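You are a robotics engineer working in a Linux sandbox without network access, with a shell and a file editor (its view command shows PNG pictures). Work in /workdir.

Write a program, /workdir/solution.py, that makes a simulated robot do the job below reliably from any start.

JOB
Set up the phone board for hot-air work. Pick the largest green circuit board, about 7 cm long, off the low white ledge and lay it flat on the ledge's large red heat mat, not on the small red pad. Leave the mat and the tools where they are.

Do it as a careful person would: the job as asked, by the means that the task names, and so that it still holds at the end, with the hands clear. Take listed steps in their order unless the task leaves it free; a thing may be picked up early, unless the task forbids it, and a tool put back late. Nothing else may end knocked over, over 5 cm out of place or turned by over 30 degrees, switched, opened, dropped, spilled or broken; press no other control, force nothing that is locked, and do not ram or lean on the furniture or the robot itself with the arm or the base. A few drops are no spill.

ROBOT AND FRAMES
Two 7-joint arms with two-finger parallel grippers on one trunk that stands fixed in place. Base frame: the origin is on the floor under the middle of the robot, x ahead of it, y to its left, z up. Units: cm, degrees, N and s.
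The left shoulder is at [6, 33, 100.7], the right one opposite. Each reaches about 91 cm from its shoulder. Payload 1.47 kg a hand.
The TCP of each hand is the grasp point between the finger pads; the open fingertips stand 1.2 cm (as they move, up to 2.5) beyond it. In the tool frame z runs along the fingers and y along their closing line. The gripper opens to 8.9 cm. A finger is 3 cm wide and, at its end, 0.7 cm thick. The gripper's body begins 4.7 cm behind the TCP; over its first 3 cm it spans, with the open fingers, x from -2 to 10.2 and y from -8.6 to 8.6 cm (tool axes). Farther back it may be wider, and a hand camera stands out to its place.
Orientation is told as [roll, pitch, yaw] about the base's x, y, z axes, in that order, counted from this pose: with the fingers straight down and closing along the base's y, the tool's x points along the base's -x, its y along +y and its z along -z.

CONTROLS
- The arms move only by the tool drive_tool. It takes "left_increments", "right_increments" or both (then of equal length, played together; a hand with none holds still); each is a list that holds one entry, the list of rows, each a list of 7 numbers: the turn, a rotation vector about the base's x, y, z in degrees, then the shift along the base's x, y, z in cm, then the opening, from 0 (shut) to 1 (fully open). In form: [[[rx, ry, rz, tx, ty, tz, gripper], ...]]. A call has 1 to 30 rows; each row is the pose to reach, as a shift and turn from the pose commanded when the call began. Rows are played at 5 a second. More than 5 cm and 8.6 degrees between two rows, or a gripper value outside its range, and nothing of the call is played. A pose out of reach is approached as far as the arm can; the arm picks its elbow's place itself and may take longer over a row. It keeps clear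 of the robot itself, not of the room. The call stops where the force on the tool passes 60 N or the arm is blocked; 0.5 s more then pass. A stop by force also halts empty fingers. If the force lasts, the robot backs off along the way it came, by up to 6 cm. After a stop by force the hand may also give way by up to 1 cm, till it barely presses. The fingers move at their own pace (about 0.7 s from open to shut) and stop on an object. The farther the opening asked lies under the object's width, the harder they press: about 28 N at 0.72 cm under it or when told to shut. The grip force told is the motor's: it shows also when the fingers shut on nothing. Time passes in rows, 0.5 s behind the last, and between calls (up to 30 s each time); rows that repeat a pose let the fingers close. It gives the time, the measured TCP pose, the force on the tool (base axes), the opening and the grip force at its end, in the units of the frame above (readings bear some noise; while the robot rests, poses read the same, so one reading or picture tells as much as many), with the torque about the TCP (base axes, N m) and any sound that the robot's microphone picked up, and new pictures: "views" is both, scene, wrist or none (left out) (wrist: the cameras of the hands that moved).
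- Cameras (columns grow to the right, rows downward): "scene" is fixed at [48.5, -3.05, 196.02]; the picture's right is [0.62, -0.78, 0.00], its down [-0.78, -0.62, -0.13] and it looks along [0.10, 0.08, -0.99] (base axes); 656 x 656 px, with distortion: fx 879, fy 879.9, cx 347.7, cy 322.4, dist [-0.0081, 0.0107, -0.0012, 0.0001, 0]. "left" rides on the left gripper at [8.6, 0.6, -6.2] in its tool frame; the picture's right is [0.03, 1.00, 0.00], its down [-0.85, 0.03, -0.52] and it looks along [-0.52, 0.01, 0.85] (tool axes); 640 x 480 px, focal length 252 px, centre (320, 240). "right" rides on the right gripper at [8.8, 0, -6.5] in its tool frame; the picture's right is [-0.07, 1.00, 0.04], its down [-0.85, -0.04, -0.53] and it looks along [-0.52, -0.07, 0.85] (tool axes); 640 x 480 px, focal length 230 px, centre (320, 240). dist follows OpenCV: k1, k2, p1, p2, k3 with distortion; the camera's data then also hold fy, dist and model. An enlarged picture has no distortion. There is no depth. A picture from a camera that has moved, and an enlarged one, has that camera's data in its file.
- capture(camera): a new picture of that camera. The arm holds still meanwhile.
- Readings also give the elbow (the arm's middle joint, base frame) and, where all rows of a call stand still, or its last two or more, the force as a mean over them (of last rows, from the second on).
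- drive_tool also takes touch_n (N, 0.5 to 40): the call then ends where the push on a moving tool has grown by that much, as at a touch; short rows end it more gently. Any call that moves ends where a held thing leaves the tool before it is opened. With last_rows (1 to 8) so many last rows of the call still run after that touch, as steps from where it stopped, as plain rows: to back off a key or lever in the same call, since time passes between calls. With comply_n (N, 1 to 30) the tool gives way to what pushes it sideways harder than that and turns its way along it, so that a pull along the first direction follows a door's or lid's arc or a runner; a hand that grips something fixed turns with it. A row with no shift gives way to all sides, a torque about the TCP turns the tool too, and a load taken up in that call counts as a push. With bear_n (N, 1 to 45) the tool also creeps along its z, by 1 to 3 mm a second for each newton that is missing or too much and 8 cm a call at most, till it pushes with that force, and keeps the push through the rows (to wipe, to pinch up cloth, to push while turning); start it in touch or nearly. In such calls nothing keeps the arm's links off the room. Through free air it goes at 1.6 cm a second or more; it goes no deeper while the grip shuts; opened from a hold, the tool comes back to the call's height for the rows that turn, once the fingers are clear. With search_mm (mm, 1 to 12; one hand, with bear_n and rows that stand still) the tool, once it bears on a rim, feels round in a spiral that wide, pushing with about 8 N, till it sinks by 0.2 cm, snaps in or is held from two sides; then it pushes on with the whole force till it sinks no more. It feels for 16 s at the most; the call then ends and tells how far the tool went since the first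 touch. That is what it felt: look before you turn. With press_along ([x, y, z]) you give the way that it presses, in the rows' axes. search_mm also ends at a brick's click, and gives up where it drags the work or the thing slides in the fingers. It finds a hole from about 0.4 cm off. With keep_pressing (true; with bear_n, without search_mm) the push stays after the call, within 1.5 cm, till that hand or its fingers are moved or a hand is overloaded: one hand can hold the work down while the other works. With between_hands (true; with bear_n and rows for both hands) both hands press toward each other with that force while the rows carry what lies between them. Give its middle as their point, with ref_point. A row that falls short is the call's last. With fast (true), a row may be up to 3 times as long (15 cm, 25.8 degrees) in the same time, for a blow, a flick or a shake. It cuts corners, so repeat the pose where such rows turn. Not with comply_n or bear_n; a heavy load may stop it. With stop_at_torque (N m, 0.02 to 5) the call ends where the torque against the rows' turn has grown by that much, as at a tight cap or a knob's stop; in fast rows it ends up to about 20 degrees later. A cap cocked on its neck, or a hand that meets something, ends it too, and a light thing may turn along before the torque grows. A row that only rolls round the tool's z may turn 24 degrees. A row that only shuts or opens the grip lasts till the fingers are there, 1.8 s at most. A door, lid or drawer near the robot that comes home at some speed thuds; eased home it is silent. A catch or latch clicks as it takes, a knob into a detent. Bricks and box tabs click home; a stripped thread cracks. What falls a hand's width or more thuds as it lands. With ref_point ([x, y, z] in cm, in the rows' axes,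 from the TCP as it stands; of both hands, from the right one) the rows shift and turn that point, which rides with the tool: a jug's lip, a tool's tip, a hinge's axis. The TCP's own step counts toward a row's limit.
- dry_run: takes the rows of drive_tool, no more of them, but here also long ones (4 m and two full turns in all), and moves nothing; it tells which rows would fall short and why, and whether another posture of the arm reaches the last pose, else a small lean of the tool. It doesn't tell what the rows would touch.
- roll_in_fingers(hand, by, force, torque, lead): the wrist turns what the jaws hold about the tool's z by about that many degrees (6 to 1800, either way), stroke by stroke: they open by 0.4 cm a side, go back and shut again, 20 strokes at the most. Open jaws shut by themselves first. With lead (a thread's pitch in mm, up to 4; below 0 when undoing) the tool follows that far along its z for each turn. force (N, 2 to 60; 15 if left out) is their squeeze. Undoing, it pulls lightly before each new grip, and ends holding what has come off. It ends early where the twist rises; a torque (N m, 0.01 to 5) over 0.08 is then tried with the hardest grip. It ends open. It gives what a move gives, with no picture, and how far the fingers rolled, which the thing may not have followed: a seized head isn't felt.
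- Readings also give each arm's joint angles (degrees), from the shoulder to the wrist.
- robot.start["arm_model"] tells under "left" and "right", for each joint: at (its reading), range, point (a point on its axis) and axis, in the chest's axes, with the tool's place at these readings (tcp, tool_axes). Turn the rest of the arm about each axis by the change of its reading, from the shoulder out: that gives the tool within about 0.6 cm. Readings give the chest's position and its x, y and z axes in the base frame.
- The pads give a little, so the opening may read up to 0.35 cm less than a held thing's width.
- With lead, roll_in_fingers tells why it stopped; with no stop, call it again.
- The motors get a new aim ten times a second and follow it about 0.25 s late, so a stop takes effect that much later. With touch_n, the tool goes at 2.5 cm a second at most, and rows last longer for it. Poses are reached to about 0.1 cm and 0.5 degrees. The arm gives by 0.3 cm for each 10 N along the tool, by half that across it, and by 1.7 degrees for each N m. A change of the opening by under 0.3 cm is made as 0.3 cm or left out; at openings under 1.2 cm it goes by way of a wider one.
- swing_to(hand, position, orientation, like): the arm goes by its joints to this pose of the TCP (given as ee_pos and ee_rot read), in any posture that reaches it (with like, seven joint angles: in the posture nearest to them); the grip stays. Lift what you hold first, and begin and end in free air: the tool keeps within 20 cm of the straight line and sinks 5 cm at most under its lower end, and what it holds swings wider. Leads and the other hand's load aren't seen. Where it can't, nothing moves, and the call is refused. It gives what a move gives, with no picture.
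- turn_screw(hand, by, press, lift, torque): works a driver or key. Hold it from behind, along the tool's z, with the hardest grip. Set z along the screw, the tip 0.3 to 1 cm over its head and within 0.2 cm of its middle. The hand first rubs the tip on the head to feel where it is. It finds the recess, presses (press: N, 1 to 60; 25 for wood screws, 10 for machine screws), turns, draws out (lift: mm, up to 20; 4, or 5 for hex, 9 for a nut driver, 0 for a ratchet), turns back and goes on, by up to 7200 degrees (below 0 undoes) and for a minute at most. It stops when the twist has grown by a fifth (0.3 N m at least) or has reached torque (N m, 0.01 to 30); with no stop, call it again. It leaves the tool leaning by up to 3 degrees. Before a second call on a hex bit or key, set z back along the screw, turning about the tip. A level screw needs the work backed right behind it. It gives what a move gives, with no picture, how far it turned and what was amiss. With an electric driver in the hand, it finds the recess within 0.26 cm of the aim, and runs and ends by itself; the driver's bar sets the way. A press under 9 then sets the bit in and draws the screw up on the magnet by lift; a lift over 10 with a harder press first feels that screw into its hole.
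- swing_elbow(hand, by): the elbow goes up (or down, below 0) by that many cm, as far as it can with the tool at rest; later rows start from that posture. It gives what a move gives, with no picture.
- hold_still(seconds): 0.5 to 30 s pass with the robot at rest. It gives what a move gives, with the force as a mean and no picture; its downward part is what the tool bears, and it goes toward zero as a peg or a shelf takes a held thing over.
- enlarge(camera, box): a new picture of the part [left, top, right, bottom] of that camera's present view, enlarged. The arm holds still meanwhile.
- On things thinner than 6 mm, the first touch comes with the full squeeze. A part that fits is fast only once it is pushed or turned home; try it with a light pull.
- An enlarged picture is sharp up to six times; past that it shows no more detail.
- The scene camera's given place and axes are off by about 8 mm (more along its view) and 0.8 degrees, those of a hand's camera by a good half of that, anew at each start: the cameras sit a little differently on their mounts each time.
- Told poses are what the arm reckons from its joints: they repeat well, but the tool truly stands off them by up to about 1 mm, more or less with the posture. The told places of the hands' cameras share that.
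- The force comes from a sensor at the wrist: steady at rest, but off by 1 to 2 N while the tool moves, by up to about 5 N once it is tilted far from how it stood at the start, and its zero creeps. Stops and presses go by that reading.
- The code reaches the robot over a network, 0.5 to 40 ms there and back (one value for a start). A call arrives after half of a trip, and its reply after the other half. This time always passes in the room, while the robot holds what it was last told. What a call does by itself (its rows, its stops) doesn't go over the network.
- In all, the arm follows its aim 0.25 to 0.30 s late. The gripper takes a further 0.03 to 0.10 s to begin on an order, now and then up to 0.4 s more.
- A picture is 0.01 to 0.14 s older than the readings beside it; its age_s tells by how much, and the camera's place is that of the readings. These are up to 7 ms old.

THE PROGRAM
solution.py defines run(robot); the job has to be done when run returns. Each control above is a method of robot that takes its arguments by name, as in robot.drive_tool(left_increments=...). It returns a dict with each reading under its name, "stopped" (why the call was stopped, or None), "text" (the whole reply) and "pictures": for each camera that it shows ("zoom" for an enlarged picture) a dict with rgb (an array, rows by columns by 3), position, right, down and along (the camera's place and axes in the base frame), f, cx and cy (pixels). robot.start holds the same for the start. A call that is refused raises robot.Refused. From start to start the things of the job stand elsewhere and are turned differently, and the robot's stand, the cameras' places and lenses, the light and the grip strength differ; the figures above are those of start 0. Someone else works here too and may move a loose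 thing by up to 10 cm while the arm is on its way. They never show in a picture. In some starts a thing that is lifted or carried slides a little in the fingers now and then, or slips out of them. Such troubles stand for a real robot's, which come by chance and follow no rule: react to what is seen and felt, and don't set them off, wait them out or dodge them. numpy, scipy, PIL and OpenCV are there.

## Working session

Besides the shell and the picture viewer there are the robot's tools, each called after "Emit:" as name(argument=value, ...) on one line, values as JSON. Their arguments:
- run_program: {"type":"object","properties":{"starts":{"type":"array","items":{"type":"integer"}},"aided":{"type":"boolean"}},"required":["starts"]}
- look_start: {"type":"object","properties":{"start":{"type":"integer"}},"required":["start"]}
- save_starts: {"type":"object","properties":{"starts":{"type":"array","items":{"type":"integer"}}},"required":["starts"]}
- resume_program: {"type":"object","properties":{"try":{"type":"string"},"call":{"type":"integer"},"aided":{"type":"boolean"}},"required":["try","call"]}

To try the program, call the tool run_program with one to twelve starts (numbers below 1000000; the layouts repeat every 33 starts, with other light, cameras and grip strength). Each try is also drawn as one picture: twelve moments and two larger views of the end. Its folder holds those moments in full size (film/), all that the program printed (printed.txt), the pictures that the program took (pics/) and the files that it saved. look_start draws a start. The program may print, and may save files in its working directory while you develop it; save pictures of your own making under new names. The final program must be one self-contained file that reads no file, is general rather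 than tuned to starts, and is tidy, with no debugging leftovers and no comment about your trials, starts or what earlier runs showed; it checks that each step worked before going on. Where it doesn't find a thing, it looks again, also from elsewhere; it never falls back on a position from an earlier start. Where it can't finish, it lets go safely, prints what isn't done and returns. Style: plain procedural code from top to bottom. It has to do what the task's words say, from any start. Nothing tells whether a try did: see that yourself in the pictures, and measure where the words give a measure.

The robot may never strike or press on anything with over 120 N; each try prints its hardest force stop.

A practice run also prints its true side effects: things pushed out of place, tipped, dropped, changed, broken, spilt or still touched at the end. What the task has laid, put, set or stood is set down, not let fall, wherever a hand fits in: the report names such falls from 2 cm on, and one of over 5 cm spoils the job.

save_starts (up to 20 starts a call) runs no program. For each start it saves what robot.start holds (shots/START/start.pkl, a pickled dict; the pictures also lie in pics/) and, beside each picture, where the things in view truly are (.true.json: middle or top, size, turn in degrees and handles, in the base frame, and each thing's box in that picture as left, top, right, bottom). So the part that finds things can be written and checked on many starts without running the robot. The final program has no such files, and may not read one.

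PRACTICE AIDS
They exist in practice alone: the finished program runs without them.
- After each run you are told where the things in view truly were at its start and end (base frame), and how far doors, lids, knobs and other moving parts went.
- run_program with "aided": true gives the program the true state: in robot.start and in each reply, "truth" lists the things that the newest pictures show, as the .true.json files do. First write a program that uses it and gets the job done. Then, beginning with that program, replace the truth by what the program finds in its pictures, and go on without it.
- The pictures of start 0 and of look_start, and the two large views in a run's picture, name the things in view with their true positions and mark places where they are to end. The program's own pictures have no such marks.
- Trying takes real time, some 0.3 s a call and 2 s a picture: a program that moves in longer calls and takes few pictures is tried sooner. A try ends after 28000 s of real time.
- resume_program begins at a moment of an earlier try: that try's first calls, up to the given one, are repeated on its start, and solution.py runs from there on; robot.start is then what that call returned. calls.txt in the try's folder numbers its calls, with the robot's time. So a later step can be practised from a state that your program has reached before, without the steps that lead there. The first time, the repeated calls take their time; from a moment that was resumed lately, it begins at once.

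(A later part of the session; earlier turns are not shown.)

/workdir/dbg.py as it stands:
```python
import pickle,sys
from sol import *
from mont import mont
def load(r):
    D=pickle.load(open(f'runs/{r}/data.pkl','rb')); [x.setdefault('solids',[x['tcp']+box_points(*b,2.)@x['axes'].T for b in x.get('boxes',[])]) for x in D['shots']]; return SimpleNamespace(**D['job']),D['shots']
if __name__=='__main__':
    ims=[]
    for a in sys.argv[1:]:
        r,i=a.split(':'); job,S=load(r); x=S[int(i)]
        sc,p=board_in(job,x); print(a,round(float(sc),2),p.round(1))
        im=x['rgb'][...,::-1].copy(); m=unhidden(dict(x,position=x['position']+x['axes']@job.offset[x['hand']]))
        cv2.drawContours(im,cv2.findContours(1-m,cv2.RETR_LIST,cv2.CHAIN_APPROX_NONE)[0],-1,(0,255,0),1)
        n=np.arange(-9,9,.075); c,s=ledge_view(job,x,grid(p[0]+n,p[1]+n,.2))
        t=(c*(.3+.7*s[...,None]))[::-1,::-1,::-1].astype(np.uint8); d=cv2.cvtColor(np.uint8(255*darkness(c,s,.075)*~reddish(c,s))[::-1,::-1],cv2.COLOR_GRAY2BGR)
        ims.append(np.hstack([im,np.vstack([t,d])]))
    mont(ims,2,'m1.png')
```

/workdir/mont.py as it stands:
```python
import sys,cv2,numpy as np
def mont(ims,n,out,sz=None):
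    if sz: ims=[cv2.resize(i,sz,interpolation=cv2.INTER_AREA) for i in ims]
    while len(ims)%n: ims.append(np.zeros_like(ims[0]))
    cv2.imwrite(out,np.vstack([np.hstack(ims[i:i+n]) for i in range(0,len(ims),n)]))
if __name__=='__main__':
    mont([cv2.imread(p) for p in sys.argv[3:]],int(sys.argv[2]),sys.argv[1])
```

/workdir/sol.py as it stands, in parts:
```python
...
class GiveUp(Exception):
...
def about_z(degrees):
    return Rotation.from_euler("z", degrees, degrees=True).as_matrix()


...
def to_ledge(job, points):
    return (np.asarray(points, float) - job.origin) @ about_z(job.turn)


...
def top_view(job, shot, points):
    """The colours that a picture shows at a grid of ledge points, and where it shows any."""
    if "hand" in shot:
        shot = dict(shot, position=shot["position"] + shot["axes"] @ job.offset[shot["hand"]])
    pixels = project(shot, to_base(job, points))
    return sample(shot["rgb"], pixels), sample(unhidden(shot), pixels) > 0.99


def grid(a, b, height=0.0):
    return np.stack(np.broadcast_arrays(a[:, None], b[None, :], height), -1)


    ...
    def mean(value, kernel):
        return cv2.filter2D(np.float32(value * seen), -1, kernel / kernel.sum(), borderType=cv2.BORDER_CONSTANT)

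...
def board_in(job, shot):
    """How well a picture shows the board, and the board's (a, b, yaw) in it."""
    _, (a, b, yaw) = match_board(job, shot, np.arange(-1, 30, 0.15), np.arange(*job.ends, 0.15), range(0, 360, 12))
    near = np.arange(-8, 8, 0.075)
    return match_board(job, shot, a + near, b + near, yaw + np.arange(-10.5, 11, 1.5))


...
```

Emit:
run_program(starts=[2,1,4], aided=true)

```text
start 2: the program ran to its end; ended at 457 s after 315 calls; force stops 1, the hardest at 60 N; side effects: donor board doesn't lie flat; picture: runs/027_start2/film.png
truly, at the start (base frame, cm): donor board middle [60.9, -9.4, 73.0], turned 1.0 degrees; worn heat mat top [65.7, 27.1, 73.0], turned -89.0 degrees; precision screwdriver middle [63.4, 2.5, 73.7], turned -150.0 degrees; warmer dial middle [79.2, -7.1, 83.4], turned to 0.0 degrees (shut 0.0, open 270.0); clear wrapper film middle [70.6, -1.9, 73.1], its own corners [[66.8, 0.8, 73.5], [68.3, -6.0, 72.8], [74.4, -4.6, 72.8], [72.9, 2.1, 73.6]], 100% lying open; warmer power switch middle [79.7, -2.5, 83.5], turned to -0.0 degrees (shut 0.0, open 24.0); opened phone middle [75.4, 1.0, 78.7], turned -89.0 degrees; UV curing lamp middle [82.2, -30.1, 82.7], turned -89.0 degrees; red laminating pad middle [71.1, 6.6, 73.1], turned -68.0 degrees; charger power switch middle [90.4, -15.9, 80.2], turned to -0.0 degrees (shut 0.0, open 24.0); scratched circuit board middle [78.9, -42.7, 78.4], turned -81.0 degrees; screen warmer middle [91.1, -1.7, 83.6], turned -89.0 degrees; old toothbrush middle [68.4, 19.8, 73.7], turned -127.0 degrees; blue port board middle [77.4, 24.2, 78.6], turned -33.0 degrees; SIM reader flex cable middle [78.1, 21.0, 78.6], turned 40.0 degrees; cell charger middle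 [96.1, -17.4, 80.3], turned -89.0 degrees
truly, at the end (base frame, cm): donor board middle [64.0, 11.1, 73.6], turned -23.0 degrees; worn heat mat top [66.3, 26.9, 73.0], turned -89.0 degrees; precision screwdriver middle [63.1, 2.7, 73.7], turned -146.0 degrees; old toothbrush middle [69.2, 19.7, 73.7], turned -126.0 degrees; red laminating pad middle [71.1, 5.1, 73.1], turned -63.0 degrees; opened phone middle [75.4, 1.0, 78.7], turned -89.0 degrees; SIM reader flex cable middle [78.1, 21.0, 78.6], turned 40.0 degrees; blue port board middle [77.4, 24.2, 78.6], turned -33.0 degrees; clear wrapper film middle [72.1, -3.9, 73.0], its own corners [[67.8, -2.2, 73.4], [71.0, -8.4, 72.8], [76.5, -5.5, 72.8], [73.3, 0.6, 73.6]], 100% lying open; warmer power switch middle [79.7, -2.5, 83.5], turned to -0.0 degrees (shut 0.0, open 24.0); scratched circuit board middle [78.9, -42.7, 78.4], turned -81.0 degrees; warmer dial middle [79.2, -7.1, 83.4], turned to 0.0 degrees (shut 0.0, open 270.0); display label card middle [84.7, 18.8, 78.6], turned -21.0 degrees; UV curing lamp middle [82.2, -30.1, 82.7], turned -89.0 degrees; black SIM tray middle [87.5, 22.2, 78.7], turned -2.0 degrees; vibration motor middle [91.3, 20.3, 78.7], turned 9.0 degrees
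truly, parts that move: warmer dial turns from 0 (shut) to 270 (open) degrees: 0 at the start, 0 to 0 on the way, 0 at the end; warmer power switch turns from 0 (shut) to 24 (open) degrees: -0 at the start, -0 to -0 on the way, -0 at the end; charger power switch turns from 0 (shut) to 24 (open) degrees: -0 at the start, -0 to -0 on the way, -0 at the end
The board lies flat on the large red mat.

start 1: the program crashed; ended at 87 s after 54 calls; force stops 1, the hardest at 60 N; side effects: donor board is still touched; picture: runs/027_start1/film.png
truly, at the start (base frame, cm): donor board middle [57.5, -5.2, 73.1], turned -1.0 degrees; worn heat mat top [59.3, 35.5, 73.1], turned -90.0 degrees; warmer dial middle [75.7, 0.3, 83.5], turned to 0.0 degrees (shut 0.0, open 270.0); warmer power switch middle [75.9, 4.8, 83.6], turned to -0.0 degrees (shut 0.0, open 24.0); UV curing lamp middle [80.4, -22.5, 82.8], turned -85.0 degrees; opened phone middle [71.3, 8.1, 78.8], turned -85.0 degrees; blue port board middle [71.6, 31.3, 78.7], turned -29.0 degrees; old toothbrush middle [61.9, 28.2, 73.8], turned -127.0 degrees; clear wrapper film middle [66.7, 4.8, 73.1], its own corners [[62.8, 7.2, 73.6], [64.8, 0.5, 72.9], [70.7, 2.3, 72.9], [68.7, 8.9, 73.7]], 100% lying open; charger power switch middle [87.5, -7.7, 80.3], turned to -0.0 degrees (shut 0.0, open 24.0); SIM reader flex cable middle [72.4, 28.4, 79.4], turned 46.0 degrees; precision screwdriver middle [59.2, 8.7, 73.8], turned -146.0 degrees; camera bracket middle [77.8, 42.1, 78.9], turned -69.0 degrees; screen warmer middle [87.1, 6.5, 83.7], turned -85.0 degrees; light sensor board middle [80.3, 40.0, 78.7], turned -55.0 degrees; scratched circuit board middle [81.0, -35.1, 78.5],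 turned -97.0 degrees
truly, at the end (base frame, cm): donor board middle [59.7, 40.6, 73.3], turned 5.0 degrees; worn heat mat top [59.3, 35.5, 73.1], turned -90.0 degrees; old toothbrush middle [61.9, 28.2, 73.8], turned -127.0 degrees; blue port board middle [71.6, 31.3, 78.7], turned -29.0 degrees; SIM reader flex cable middle [72.4, 28.4, 79.4], turned 46.0 degrees; camera bracket middle [77.8, 42.1, 78.9], turned -69.0 degrees; UV start key middle [80.2, -26.3, 87.4], slid to -0.0 (shut 0.0, open 0.2); light sensor board middle [80.3, 40.0, 78.7], turned -55.0 degrees; scratched circuit board middle [81.0, -35.1, 78.5], turned -97.0 degrees; used paper wipe middle [80.4, 45.9, 78.8], its own corners [[77.7, 48.4, 78.7], [80.4, 42.1, 78.7], [83.2, 43.3, 78.7], [80.5, 49.6, 78.7]], 100% lying open; phone back cover middle [85.5, -39.8, 79.8], turned -65.0 degrees; keypad phone middle [85.5, -39.8, 79.0], turned -65.0 degrees; cracked screen glass middle [79.9, 53.9, 79.3], turned 15.0 degrees; display label card middle [79.2, 26.4, 78.7], turned -17.0 degrees; UV curing lamp middle [80.4, -22.5, 82.8], turned -85.0 degrees; black SIM tray middle [81.8, 30.0, 78.8], turned 2.0 degrees
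truly, parts that move: warmer dial turns from 0 (shut) to 270 (open) degrees: 0 at the start, 0 to 0 on the way, 0 at the end; warmer power switch turns from 0 (shut) to 24 (open) degrees: -0 at the start, -0 to -0 on the way, -0 at the end; charger power switch turns from 0 (shut) to 24 (open) degrees: -0 at the start, -0 to -0 on the way, -0 at the end; UV start key slides from 0 (shut) to 2 (open) mm: -0 at the start, -0 to -0 on the way, -0 at the end
Traceback (most recent call last):
  File "solution.py", line 976, in run
    try: _run(robot)
         ~~~~^^^^^^^
  File "solution.py", line 938, in run
    lay_board_on_mat(job, get_bearings(job))
    ~~~~~~~~~~~~~~~~^^^^^^^^^^^^^^^^^^^^^^^^
  File "solution.py", line 1002, in lay_board_on_mat
    tg=('sd','tb')[k%2]; t=T[tg]; d=about_z(t[3])[:,0]
                           ~^^^^
KeyError: 'sd'

start 4: the program ran to its end; ended at 284 s after 216 calls; force stops 0; side effects: donor board doesn't lie flat; picture: runs/027_start4/film.png
truly, at the start (base frame, cm): donor board middle [52.5, -11.8, 72.7], turned -12.0 degrees; worn heat mat top [53.4, 26.1, 72.8], turned -94.0 degrees; warmer dial middle [70.1, -6.9, 83.1], turned to 0.0 degrees (shut 0.0, open 270.0); opened phone middle [65.5, -3.4, 78.5], turned -84.0 degrees; warmer power switch middle [70.4, -2.4, 83.2], turned to -0.0 degrees (shut 0.0, open 24.0); precision screwdriver middle [53.8, 1.8, 73.5], turned -147.0 degrees; clear wrapper film middle [61.2, -2.3, 72.8], its own corners [[57.3, 0.2, 73.2], [59.2, -6.4, 72.6], [65.2, -4.8, 72.6], [63.3, 1.9, 73.3]], 100% lying open; red laminating pad middle [61.4, 6.5, 72.8], turned -65.0 degrees; old toothbrush middle [55.5, 18.7, 73.5], turned -131.0 degrees; screen warmer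 middle [81.7, -1.0, 83.3], turned -86.0 degrees; UV start key middle [74.1, -33.6, 87.0], slid to -0.0 (shut 0.0, open 0.2); UV curing lamp middle [74.3, -29.8, 82.4], turned -86.0 degrees; charger power switch middle [81.7, -15.2, 79.9], turned to -0.0 degrees (shut 0.0, open 24.0); blue port board middle [66.7, 24.2, 78.4], turned -30.0 degrees; SIM reader flex cable middle [67.7, 21.1, 78.4], turned 44.0 degrees; cell charger middle [87.5, -16.4, 80.0], turned -86.0 degrees
truly, at the end (base frame, cm): donor board middle [53.6, 19.6, 73.5], turned 41.0 degrees; worn heat mat top [53.5, 26.1, 72.8], turned -93.0 degrees; old toothbrush middle [55.7, 18.7, 73.5], turned -133.0 degrees; red laminating pad middle [61.4, 6.5, 72.8], turned -65.0 degrees; blue port board middle [66.7, 24.2, 78.4], turned -30.0 degrees; SIM reader flex cable middle [67.7, 21.1, 78.4], turned 44.0 degrees; precision screwdriver middle [53.8, 1.8, 73.5], turned -147.0 degrees; clear wrapper film middle [61.2, -2.3, 72.8], its own corners [[57.3, 0.2, 73.2], [59.2, -6.4, 72.6], [65.2, -4.8, 72.6], [63.3, 1.9, 73.3]], 100% lying open; display label card middle [74.2, 19.2, 78.4], turned -18.0 degrees; scratched circuit board middle [71.6, -42.5, 78.2], turned -78.0 degrees; phone back cover middle [76.2, -48.6, 79.5], turned -90.0 degrees; opened phone middle [65.5, -3.4, 78.5], turned -84.0 degrees; keypad phone middle [76.2, -48.6, 78.7], turned -90.0 degrees; warmer power switch middle [70.4, -2.4, 83.2], turned to -0.0 degrees (shut 0.0, open 24.0); UV curing lamp middle [74.3, -29.8, 82.4], turned -86.0 degrees; warmer dial middle [70.1, -6.9, 83.1], turned to 0.0 degrees (shut 0.0, open 270.0)
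truly, parts that move: warmer dial turns from 0 (shut) to 270 (open) degrees: 0 at the start, 0 to 0 on the way, 0 at the end; warmer power switch turns from 0 (shut) to 24 (open) degrees: -0 at the start, -0 to -0 on the way, -0 at the end; UV start key slides from 0 (shut) to 2 (open) mm: -0 at the start, -0 to -0 on the way, -0 at the end; charger power switch turns from 0 (shut) to 24 (open) degrees: -0 at the start, -0 to -0 on the way, -0 at the end
The board lies flat on the large red mat.
```

```bash
cd /workdir && tail -n 30 runs/027*/exp.txt | cut -c1-300
```

```text
==> runs/027_start2/exp.txt <==
0 sd [11.1, 36.4, 0.3, 0.0] OK L 41s
{'name': 'donor board', 'centre': [68.2, 36.4, 73.2], 'size': [6.8, 4.3, 0.4], 'yaw': 0.0, 'tilt': 0, 'foot_top_z': [73.0, 73.4]}
1 tb [8.1, 20.2, 0.9, 19.0] OK S 18s
2 sd [7.3, 22.7, 0.3, 27.0] OK  3s
3 tb [6.8, 18.6, 0.9, 8.0] OK SPxP 59s mat 0.4/0 tb 0.4/1
4 sd [6.1, 7.2, 0.5, -6.0] OK SSP 57s
5 tb [6.9, 11.1, 0.7, -23.0] GIVEUP neither hand gets at the board where it lies LLLLLLLL 16s

==> runs/027_start4/exp.txt <==
0 sd [8.6, 21.2, 0.3, -1.0] OK P 27s
{'name': 'donor board', 'centre': [54.8, 24.1, 72.9], 'size': [6.8, 4.3, 0.4], 'yaw': 2.0, 'tilt': 0, 'foot_top_z': [72.8, 73.1]}
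1 tb [7.0, 16.6, 1.0, 27.0] GIVEUP the board kept slipping from the fingers SSSSSSSSSSSSSSSSSSSSSS 158s
```

```bash
cd /workdir && tail -n 12 runs/027_start1/log.txt | cut -c1-150; grep -n -B3 -A3 'pass\|exceed\|overl' runs/027_start2/log.txt | cut -c1-150 | head -30; echo; grep -A22 'trial 1' runs/027_start4/log.txt | cut -c1-150;  grep -A12 'trial 5' runs/027_start2/log.txt | cut -c1-150; grep ' drive ' runs/027_start[12]/log.txt | sed 's/.*-> //' | cut -c1-28 | grep -v None | sort | uniq -c
```

```text
 64.8 lies_on_mat [9.0, 34.8, 0.0] -> True 
 68.4 drive left -> : the force on the tool chan w 2.70/3.20 f 15.8 at [8.2, 34.95, 0.29] F [0. 0. 1.]
 71.9 board_in  -> (0.87 [8.9, 36.1, 3.0]) shot 8
 71.9 lies_on_mat [8.9, 36.1, 3.0] -> True 
 75.0 board_in  -> (0.84 [8.9, 36.2, 1.5]) shot 9
 75.0 lies_on_mat [8.9, 36.2, 1.5] -> True 
 75.0 board_in  -> (0.85 [8.9, 36.2, 1.5]) shot 10
 79.6 hover_to_pinch [8.9, 36.2, 1.5] 4.00 -> (left [8.0, 36.4, 0.0, 1.5, 30.0, 0.0] None) 
 83.0 drive left -> : the force on the tool chan w 4.00/4.00 f 0.1 at [8.06, 36.41, 0.23] F [-0.  0.  1.]
 85.0 drive left -> : the force on the tool pass w 2.70/3.20 f 18.3 at [8.22, 36.37, 0.29] F [-0. -0.  2.]
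 86.7 drive left -> None w 2.70/3.17 f 17.4 at [8.3, 36.4, 0.29] F [-3. -1. 15.]
 86.7 pinch left -> True 
94-237.3 board_in  -> (0.92 [7.7, 22.8, 28.5]) shot 32
95-242.2 hover_to_pinch [7.7, 22.8, 28.5] 4.00 -> (left [6.5, 22.3, 0.0, 28.5, 30.0, 0.0] None) 
96-245.8 drive left -> : the force on the tool chan w 4.00/4.03 f 0.0 at [6.62, 22.25, 0.2] F [-0.  0.  1.]
97:248.1 drive left -> : the force on the tool pass w 2.70/3.23 f 18.3 at [6.76, 22.27, 0.27] F [-0. -0.  2.]
98-249.8 drive left -> None w 2.70/3.23 f 18.4 at [6.81, 22.25, 0.23] F [-6.  0. 16.]
99-249.8 pinch left -> True 
100-252.0 drive left -> : the held thing left the to w 2.70/2.69 f 0.1 at [6.51, 22.37, 2.08] F [ 0. -0.  0.]

=== trial 1 [ 7.  16.6  1.  27. ]
124.6 board_in  -> (0.61 [7.1, 16.5, 27.0]) shot 15
124.6 propped [7.1, 16.5, 27.0] -> True 
128.4 hover_to_slide [7.1, 16.5, 27.0] -> (left [6.6, 16.7, 0.2, 0.0, 45.0, 0.0] [-0.8, 3.8, 0.0]) 
128.4 board_in  -> (0.52 [8.0, 16.4, 46.5]) shot 16
128.4 propped [8.0, 16.4, 46.5] -> True 
130.9 hover_to_slide [8.0, 16.4, 46.5] -> (left [7.2, 17.2, 0.2, 0.0, 45.0, 0.0] [-1.5, 3.0, 0.0]) 
130.9 board_in  -> (0.45 [8.0, 16.4, 46.5]) shot 17
133.7 drive left -> : the force on the tool chan w 1.40/1.40 f 0.7 at [7.19, 17.09, 1.22] F [-1. -0.  2.]
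133.7 propped [8.0, 16.4, 46.5] -> True 
136.1 drive left -> None w 1.40/1.40 f 0.3 at [6.47, 18.67, 0.81] F [ 0. -0.  1.]
138.4 drive left -> None w 1.40/1.40 f 0.0 at [5.73, 20.16, 0.27] F [0. 0. 0.]
140.6 board_in  -> (0.49 [7.8, 16.1, 46.5]) shot 18
140.6 propped [7.8, 16.1, 46.5] -> True 
140.6 hover_to_pinch [7.8, 16.1, 46.5] 5.60 -> None 
144.0 hover_to_slide [7.8, 16.1, 46.5] -> (left [7.0, 16.9, 0.2, 0.0, 45.0, 0.0] [-1.5, 3.0, 0.0]) 
144.0 board_in  -> (0.45 [6.4, 18.1, -6.0]) shot 19
146.9 drive left -> : the force on the tool chan w 1.40/1.40 f 0.0 at [6.85, 16.88, 1.19] F [-1.  0.  2.]
146.9 propped [7.8, 16.1, 46.5] -> True 
149.2 drive left -> None w 1.40/1.40 f 0.4 at [6.07, 18.34, 0.79] F [ 0. -0.  0.]
151.6 drive left -> None w 1.40/1.40 f 0.1 at [5.38, 19.85, 0.25] F [-0.  0.  0.]
153.7 board_in  -> (0.49 [6.8, 16.5, -105.0]) shot 20
153.7 propped [6.8, 16.5, -105.0] -> True 
=== trial 5 [  6.9  11.1   0.7 -23. ]
439.5 board_in  -> (0.66 [6.9, 11.3, -22.5]) shot 56
439.5 propped [6.9, 11.3, -22.5] -> True 
439.5 hover_to_slide [6.9, 11.3, -22.5] -> None 
442.5 board_in  -> (0.69 [7.0, 11.3, -24.0]) shot 57
442.5 search 11.30 -> [7.0, 11.3, -24.0] 
442.5 propped [7.0, 11.3, -24.0] -> True 
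442.5 hover_to_pinch [7.0, 11.3, -24.0] 5.60 -> None 
442.5 hover_to_slide [7.0, 11.3, -24.0] -> None 
444.5 board_in  -> (0.69 [6.9, 11.3, -24.0]) shot 58
444.5 search 11.30 -> [6.9, 11.3, -24.0] 
444.5 propped [6.9, 11.3, -24.0] -> True 
444.5 hover_to_pinch [6.9, 11.3, -24.0] 4.00 -> None 
      1 ): the force on the tool cha
     23 : the force on the tool chan
      2 : the force on the tool pass
      6 : the held thing left the to
```

```bash
cd /workdir && cat > t10.py <<'EOF'
from dbg import *
import time
TOP=0.35
def features(job, shot, board, reach):
    near=np.arange(-reach,reach,0.035)
    pts=grid(board[0]+near,board[1]+near,TOP)
    colour,seen=top_view(job,shot,pts)
    g=np.uint8(np.clip(60*np.log(colour.mean(-1)/8+1),0,255))
    keys,desc=cv2.SIFT_create(contrastThreshold=0.02).detectAndCompute(g,np.uint8(seen))
    p=pts[0,0]+0.035*np.array([(k.pt[1],k.pt[0],0) for k in keys])
    return p,desc,colour*(.3+.7*seen[...,None])
def axes_of(b): return Rotation.from_rotvec([b[4],b[5],0],degrees=True).as_matrix()@about_z(b[2])
def learn(job,shot,board):
    p,d,c=features(job,shot,board,5.5)
    local=(p-[*board[:2],0])@about_z(board[2]); on=(abs(local[:,:2])<[3.1,1.9]).all(1)
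    job.marks=local[on],d[on]; return c
def refined(job,shot,board):
    p,d,c=features(job,shot,board,7)
    m=[(x.queryIdx,x.trainIdx) for x,y in cv2.BFMatcher().knnMatch(job.marks[1],d,2) if x.distance<.85*y.distance]
    if len(m)<6: return 0,None,c
    i,j=np.array(m).T; local,p=job.marks[0][i],p[j]
    A,ok=cv2.estimateAffinePartial2D(local[:,:2].copy(),p[:,:2].copy(),ransacReprojThreshold=.5)
    ok=ok.ravel()>0; local,p=local[ok],p[ok]
    eye=to_ledge(job,shot['position']+shot['axes']@job.offset[shot['hand']])
    def res(b):
        ray=[b[0],b[1],b[3]]+local@axes_of(b).T-eye
        return (eye+ray*(TOP-eye[2])/ray[:,2:]-p)[:,:2].ravel()
    f=optimize.least_squares(res,[*A[:,2],np.degrees(np.arctan2(A[1,0],A[0,0])),0,0,0],loss='cauchy',f_scale=.05,x_scale=[1,1,20,1,20,20])
    return (len(m),int(ok.sum()),int((np.hypot(*f.fun.reshape(-1,2).T)<.08).sum()),round(eye[2])),f.x,c
if __name__=='__main__':
  for r,first,idx in (('027_start4',4,range(4,22)),('027_start2',4,range(5,60,2))):
    job,S=load(r); sc,b=board_in(job,S[first]); ims=[learn(job,S[first],b)]; print(r,sc,b,len(job.marks[0]))
    for i in idx:
        sc,b=board_in(job,S[i]); t=time.time(); n,x,c=refined(job,S[i],b); ims.append(c)
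        print(i,round(float(sc),2),b.round(1),n,None if x is None else x.round(1).tolist())
    if r=='027_start4': mont([cv2.resize(np.uint8(c[::-1,::-1,::-1]),(400,400)) for c in ims[:1]+ims[12:17]],3,'m1.png')
EOF
python t10.py; grep trial runs/027_start2/log.txt -A1 | cut -c1-100
```

```text
027_start4 0.8713805 [  4.5   -14.525 -16.5  ] 296
4 0.87 [  4.5 -14.5 -16.5] (237, 233, 232, 16) [4.5, -14.5, -16.5, -0.0, 0.0, -0.0]
5 0.27 [ 6.5 11.  43.5] (7, 3, 3, 16) [4.9, 8.9, -211.1, 0.5, 11.8, -56.8]
6 0.9 [ 8.9 25.7  1.5] (78, 64, 64, 17) [9.0, 25.6, 0.5, 0.2, 1.4, 0.0]
7 0.86 [ 9.1 25.7  1.5] (32, 13, 12, 29) [9.0, 25.8, 1.6, 1.2, 14.7, -4.6]
8 0.86 [ 9.1 25.7  1.5] (39, 18, 13, 29) [9.0, 25.7, 0.1, 0.5, 0.1, 8.0]
9 0.81 [ 8.6 21.2 -1.5] (41, 26, 23, 19) [8.6, 21.1, -2.2, 0.3, 0.1, -1.5]
10 0.9 [ 8.6 21.2 -1.5] (83, 71, 68, 16) [8.6, 21.2, -2.5, 0.2, -0.1, 0.8]
11 0.46 [ 10.1  25.  106.5] (22, 5, 2, 16) [6.8, 28.6, 122.7, -70.2, -88.9, 4.1]
12 0.9 [ 6.  22.5  9. ] (85, 65, 62, 17) [6.0, 22.5, 8.5, 0.2, 0.5, -0.6]
13 0.86 [ 6.2 22.5  9. ] (38, 17, 15, 29) [6.1, 22.6, 8.3, 0.5, 9.1, 10.6]
14 0.86 [ 6.2 22.5  9. ] (36, 17, 15, 29) [6.1, 22.5, 8.4, 0.4, 2.2, 6.8]
15 0.56 [ 7.1 16.5 27. ] (88, 68, 66, 19) [7.2, 16.5, 26.0, 0.9, -16.2, -8.1]
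16 0.46 [   8.3   16.7 -133.5] (69, 52, 49, 17) [7.1, 16.5, 26.3, 0.9, -15.8, -8.3]
17 0.45 [ 8.  16.4 46.5] (60, 46, 41, 17) [7.2, 16.5, 26.2, 0.8, -12.4, -5.4]
18 0.49 [ 7.8 16.1 46.5] (69, 56, 54, 17) [7.1, 16.7, 33.8, 0.8, -13.1, -9.5]
19 0.44 [ 6.4 18.1 -6. ] (70, 51, 46, 17) [7.1, 16.6, 34.1, 0.9, -13.2, -9.6]
20 0.49 [   6.8   16.5 -105. ] (79, 57, 54, 17) [7.2, 16.8, 36.5, 0.8, -12.8, -10.0]
21 0.46 [ 6.5 17.7 -3. ] (51, 35, 33, 17) [7.1, 16.7, 36.8, 0.8, -13.5, -9.9]
027_start2 0.894115 [ 3.75  -9.325  0.   ] 379
5 0.58 [7.7 0.4 4.5] (63, 41, 35, 19) [7.6, 0.5, 3.7, 1.0, 17.1, 10.0]
7 0.46 [   7.5    2.1 -166.5] (17, 6, 2, 17) [7.8, 0.4, 6.8, 0.6, 12.6, -7.9]
9 0.47 [  8.9   1.8 -87. ] (46, 23, 19, 17) [7.6, 0.4, 4.7, 0.6, 16.9, 6.1]
11 0.51 [7.7 0.7 1.5] (49, 24, 20, 17) [7.5, 0.4, 3.9, 0.8, 15.6, 9.7]
13 0.62 [ 8.6 -0.8  9. ] (75, 45, 41, 17) [8.4, -0.8, 7.0, 0.2, 0.1, -6.0]
15 0.87 [ 9.3 -3.3 10.5] (137, 124, 118, 16) [9.2, -3.3, 10.0, 0.3, 1.8, -5.1]
17 0.92 [ 8.9 30.6 -1.5] (91, 71, 69, 16) [8.8, 30.7, -1.6, 0.2, -0.9, 0.2]
19 0.91 [ 8.9 30.7 -1.5] (26, 12, 10, 28) [8.7, 30.7, -2.0, 0.9, -12.8, -3.2]
21 0.26 [ 18.1  24.7 -39. ] (28, 6, 3, 24) [56.3, 95.2, 70.5, -48.9, -25.4, 9.9]
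23 0.27 [ 18.2  25.  -33. ] (24, 7, 6, 24) [5216.3, 8591.4, 197.8, -8273.8, 24.3, 71.2]
25 0.91 [11.  36.6 -1.5] (59, 22, 15, 24) [10.8, 35.7, -1.2, 0.9, 0.4, -0.4]
27 0.91 [11.  36.5 -1.5] (32, 11, 10, 28) [10.9, 36.6, -0.6, 0.9, 9.7, -1.3]
29 0.43 [ 8.3 20.1 21. ] (48, 25, 22, 17) [7.9, 20.1, 18.5, 0.8, -15.0, -6.9]
31 0.91 [ 7.7 22.8 28.5] (35, 14, 12, 28) [7.6, 22.8, 28.4, 0.3, 4.2, -4.7]
33 0.88 [ 7.2 22.8 27. ] (34, 13, 5, 19) [7.2, 22.2, 26.5, 0.4, -0.9, -0.8]
35 0.9 [ 7.2 22.8 27. ] (28, 11, 8, 28) [7.0, 22.8, 25.7, 0.6, -4.3, 17.9]
37 0.41 [   7.9   18.6 -168. ] (46, 21, 20, 17) [6.6, 18.6, 7.1, 0.9, -2.5, 0.6]
39 0.92 [ 5.4 20.7  9. ] (128, 106, 104, 16) [5.4, 20.7, 9.1, 0.2, -0.6, -0.6]
41 0.91 [ 5. 21.  9.] (129, 109, 101, 16) [5.0, 21.0, 7.8, 0.2, 0.1, 0.6]
43 0.92 [ 7.2 30.9 -1.5] (100, 88, 81, 16) [7.2, 31.0, -2.8, 0.3, -0.3, 0.3]
45 0.91 [ 7.2 30.9 -3. ] (37, 14, 14, 28) [7.1, 31.1, -2.6, 0.4, 8.7, 2.4]
47 0.52 [ 6.3  7.2 -7.5] (76, 50, 44, 17) [6.0, 7.3, -6.9, 0.2, 0.4, -11.0]
49 0.51 [ 6.2  7.3 -7.5] (72, 41, 38, 17) [5.9, 7.3, -6.8, 0.3, 1.7, -14.4]
51 0.86 [ 5.3  8.  -6. ] (147, 130, 123, 16) [5.3, 8.0, -7.1, 0.3, -1.4, -6.4]
53 0.92 [ 5.9 34.6  1.5] (99, 84, 82, 16) [5.8, 34.6, 0.6, 0.2, 0.0, 0.6]
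55 0.91 [ 5.9 34.6  1.5] (49, 14, 12, 28) [5.7, 34.7, 0.6, 0.2, 11.2, 2.8]
57 0.69 [  7.   11.3 -24. ] (89, 62, 52, 24) [6.8, 11.4, -24.3, 0.7, 15.8, -7.1]
59 0.67 [  6.9  11.3 -24. ] (78, 54, 46, 24) [6.8, 11.4, -24.3, 0.9, 18.2, -7.5]
=== trial 0 [11.1 36.4  0.3  0. ]
158.1 board_in  -> (0.30 [5.9, 3.6, -157.5]) shot 20
--
=== trial 1 [ 8.1 20.2  0.9 19. ]
218.5 board_in  -> (0.62 [8.0, 20.2, 16.5]) shot 28
--
=== trial 2 [ 7.3 22.7  0.3 27. ]
258.6 board_in  -> (0.88 [7.2, 22.8, 27.0]) shot 33
--
=== trial 3 [ 6.8 18.6  0.9  8. ]
280.9 board_in  -> (0.51 [7.1, 18.7, -171.0]) shot 36
--
=== trial 4 [ 6.1  7.2  0.5 -6. ]
361.4 board_in  -> (0.65 [6.2, 7.2, -6.0]) shot 46
--
=== trial 5 [  6.9  11.1   0.7 -23. ]
439.5 board_in  -> (0.66 [6.9, 11.3, -22.5]) shot 56
```

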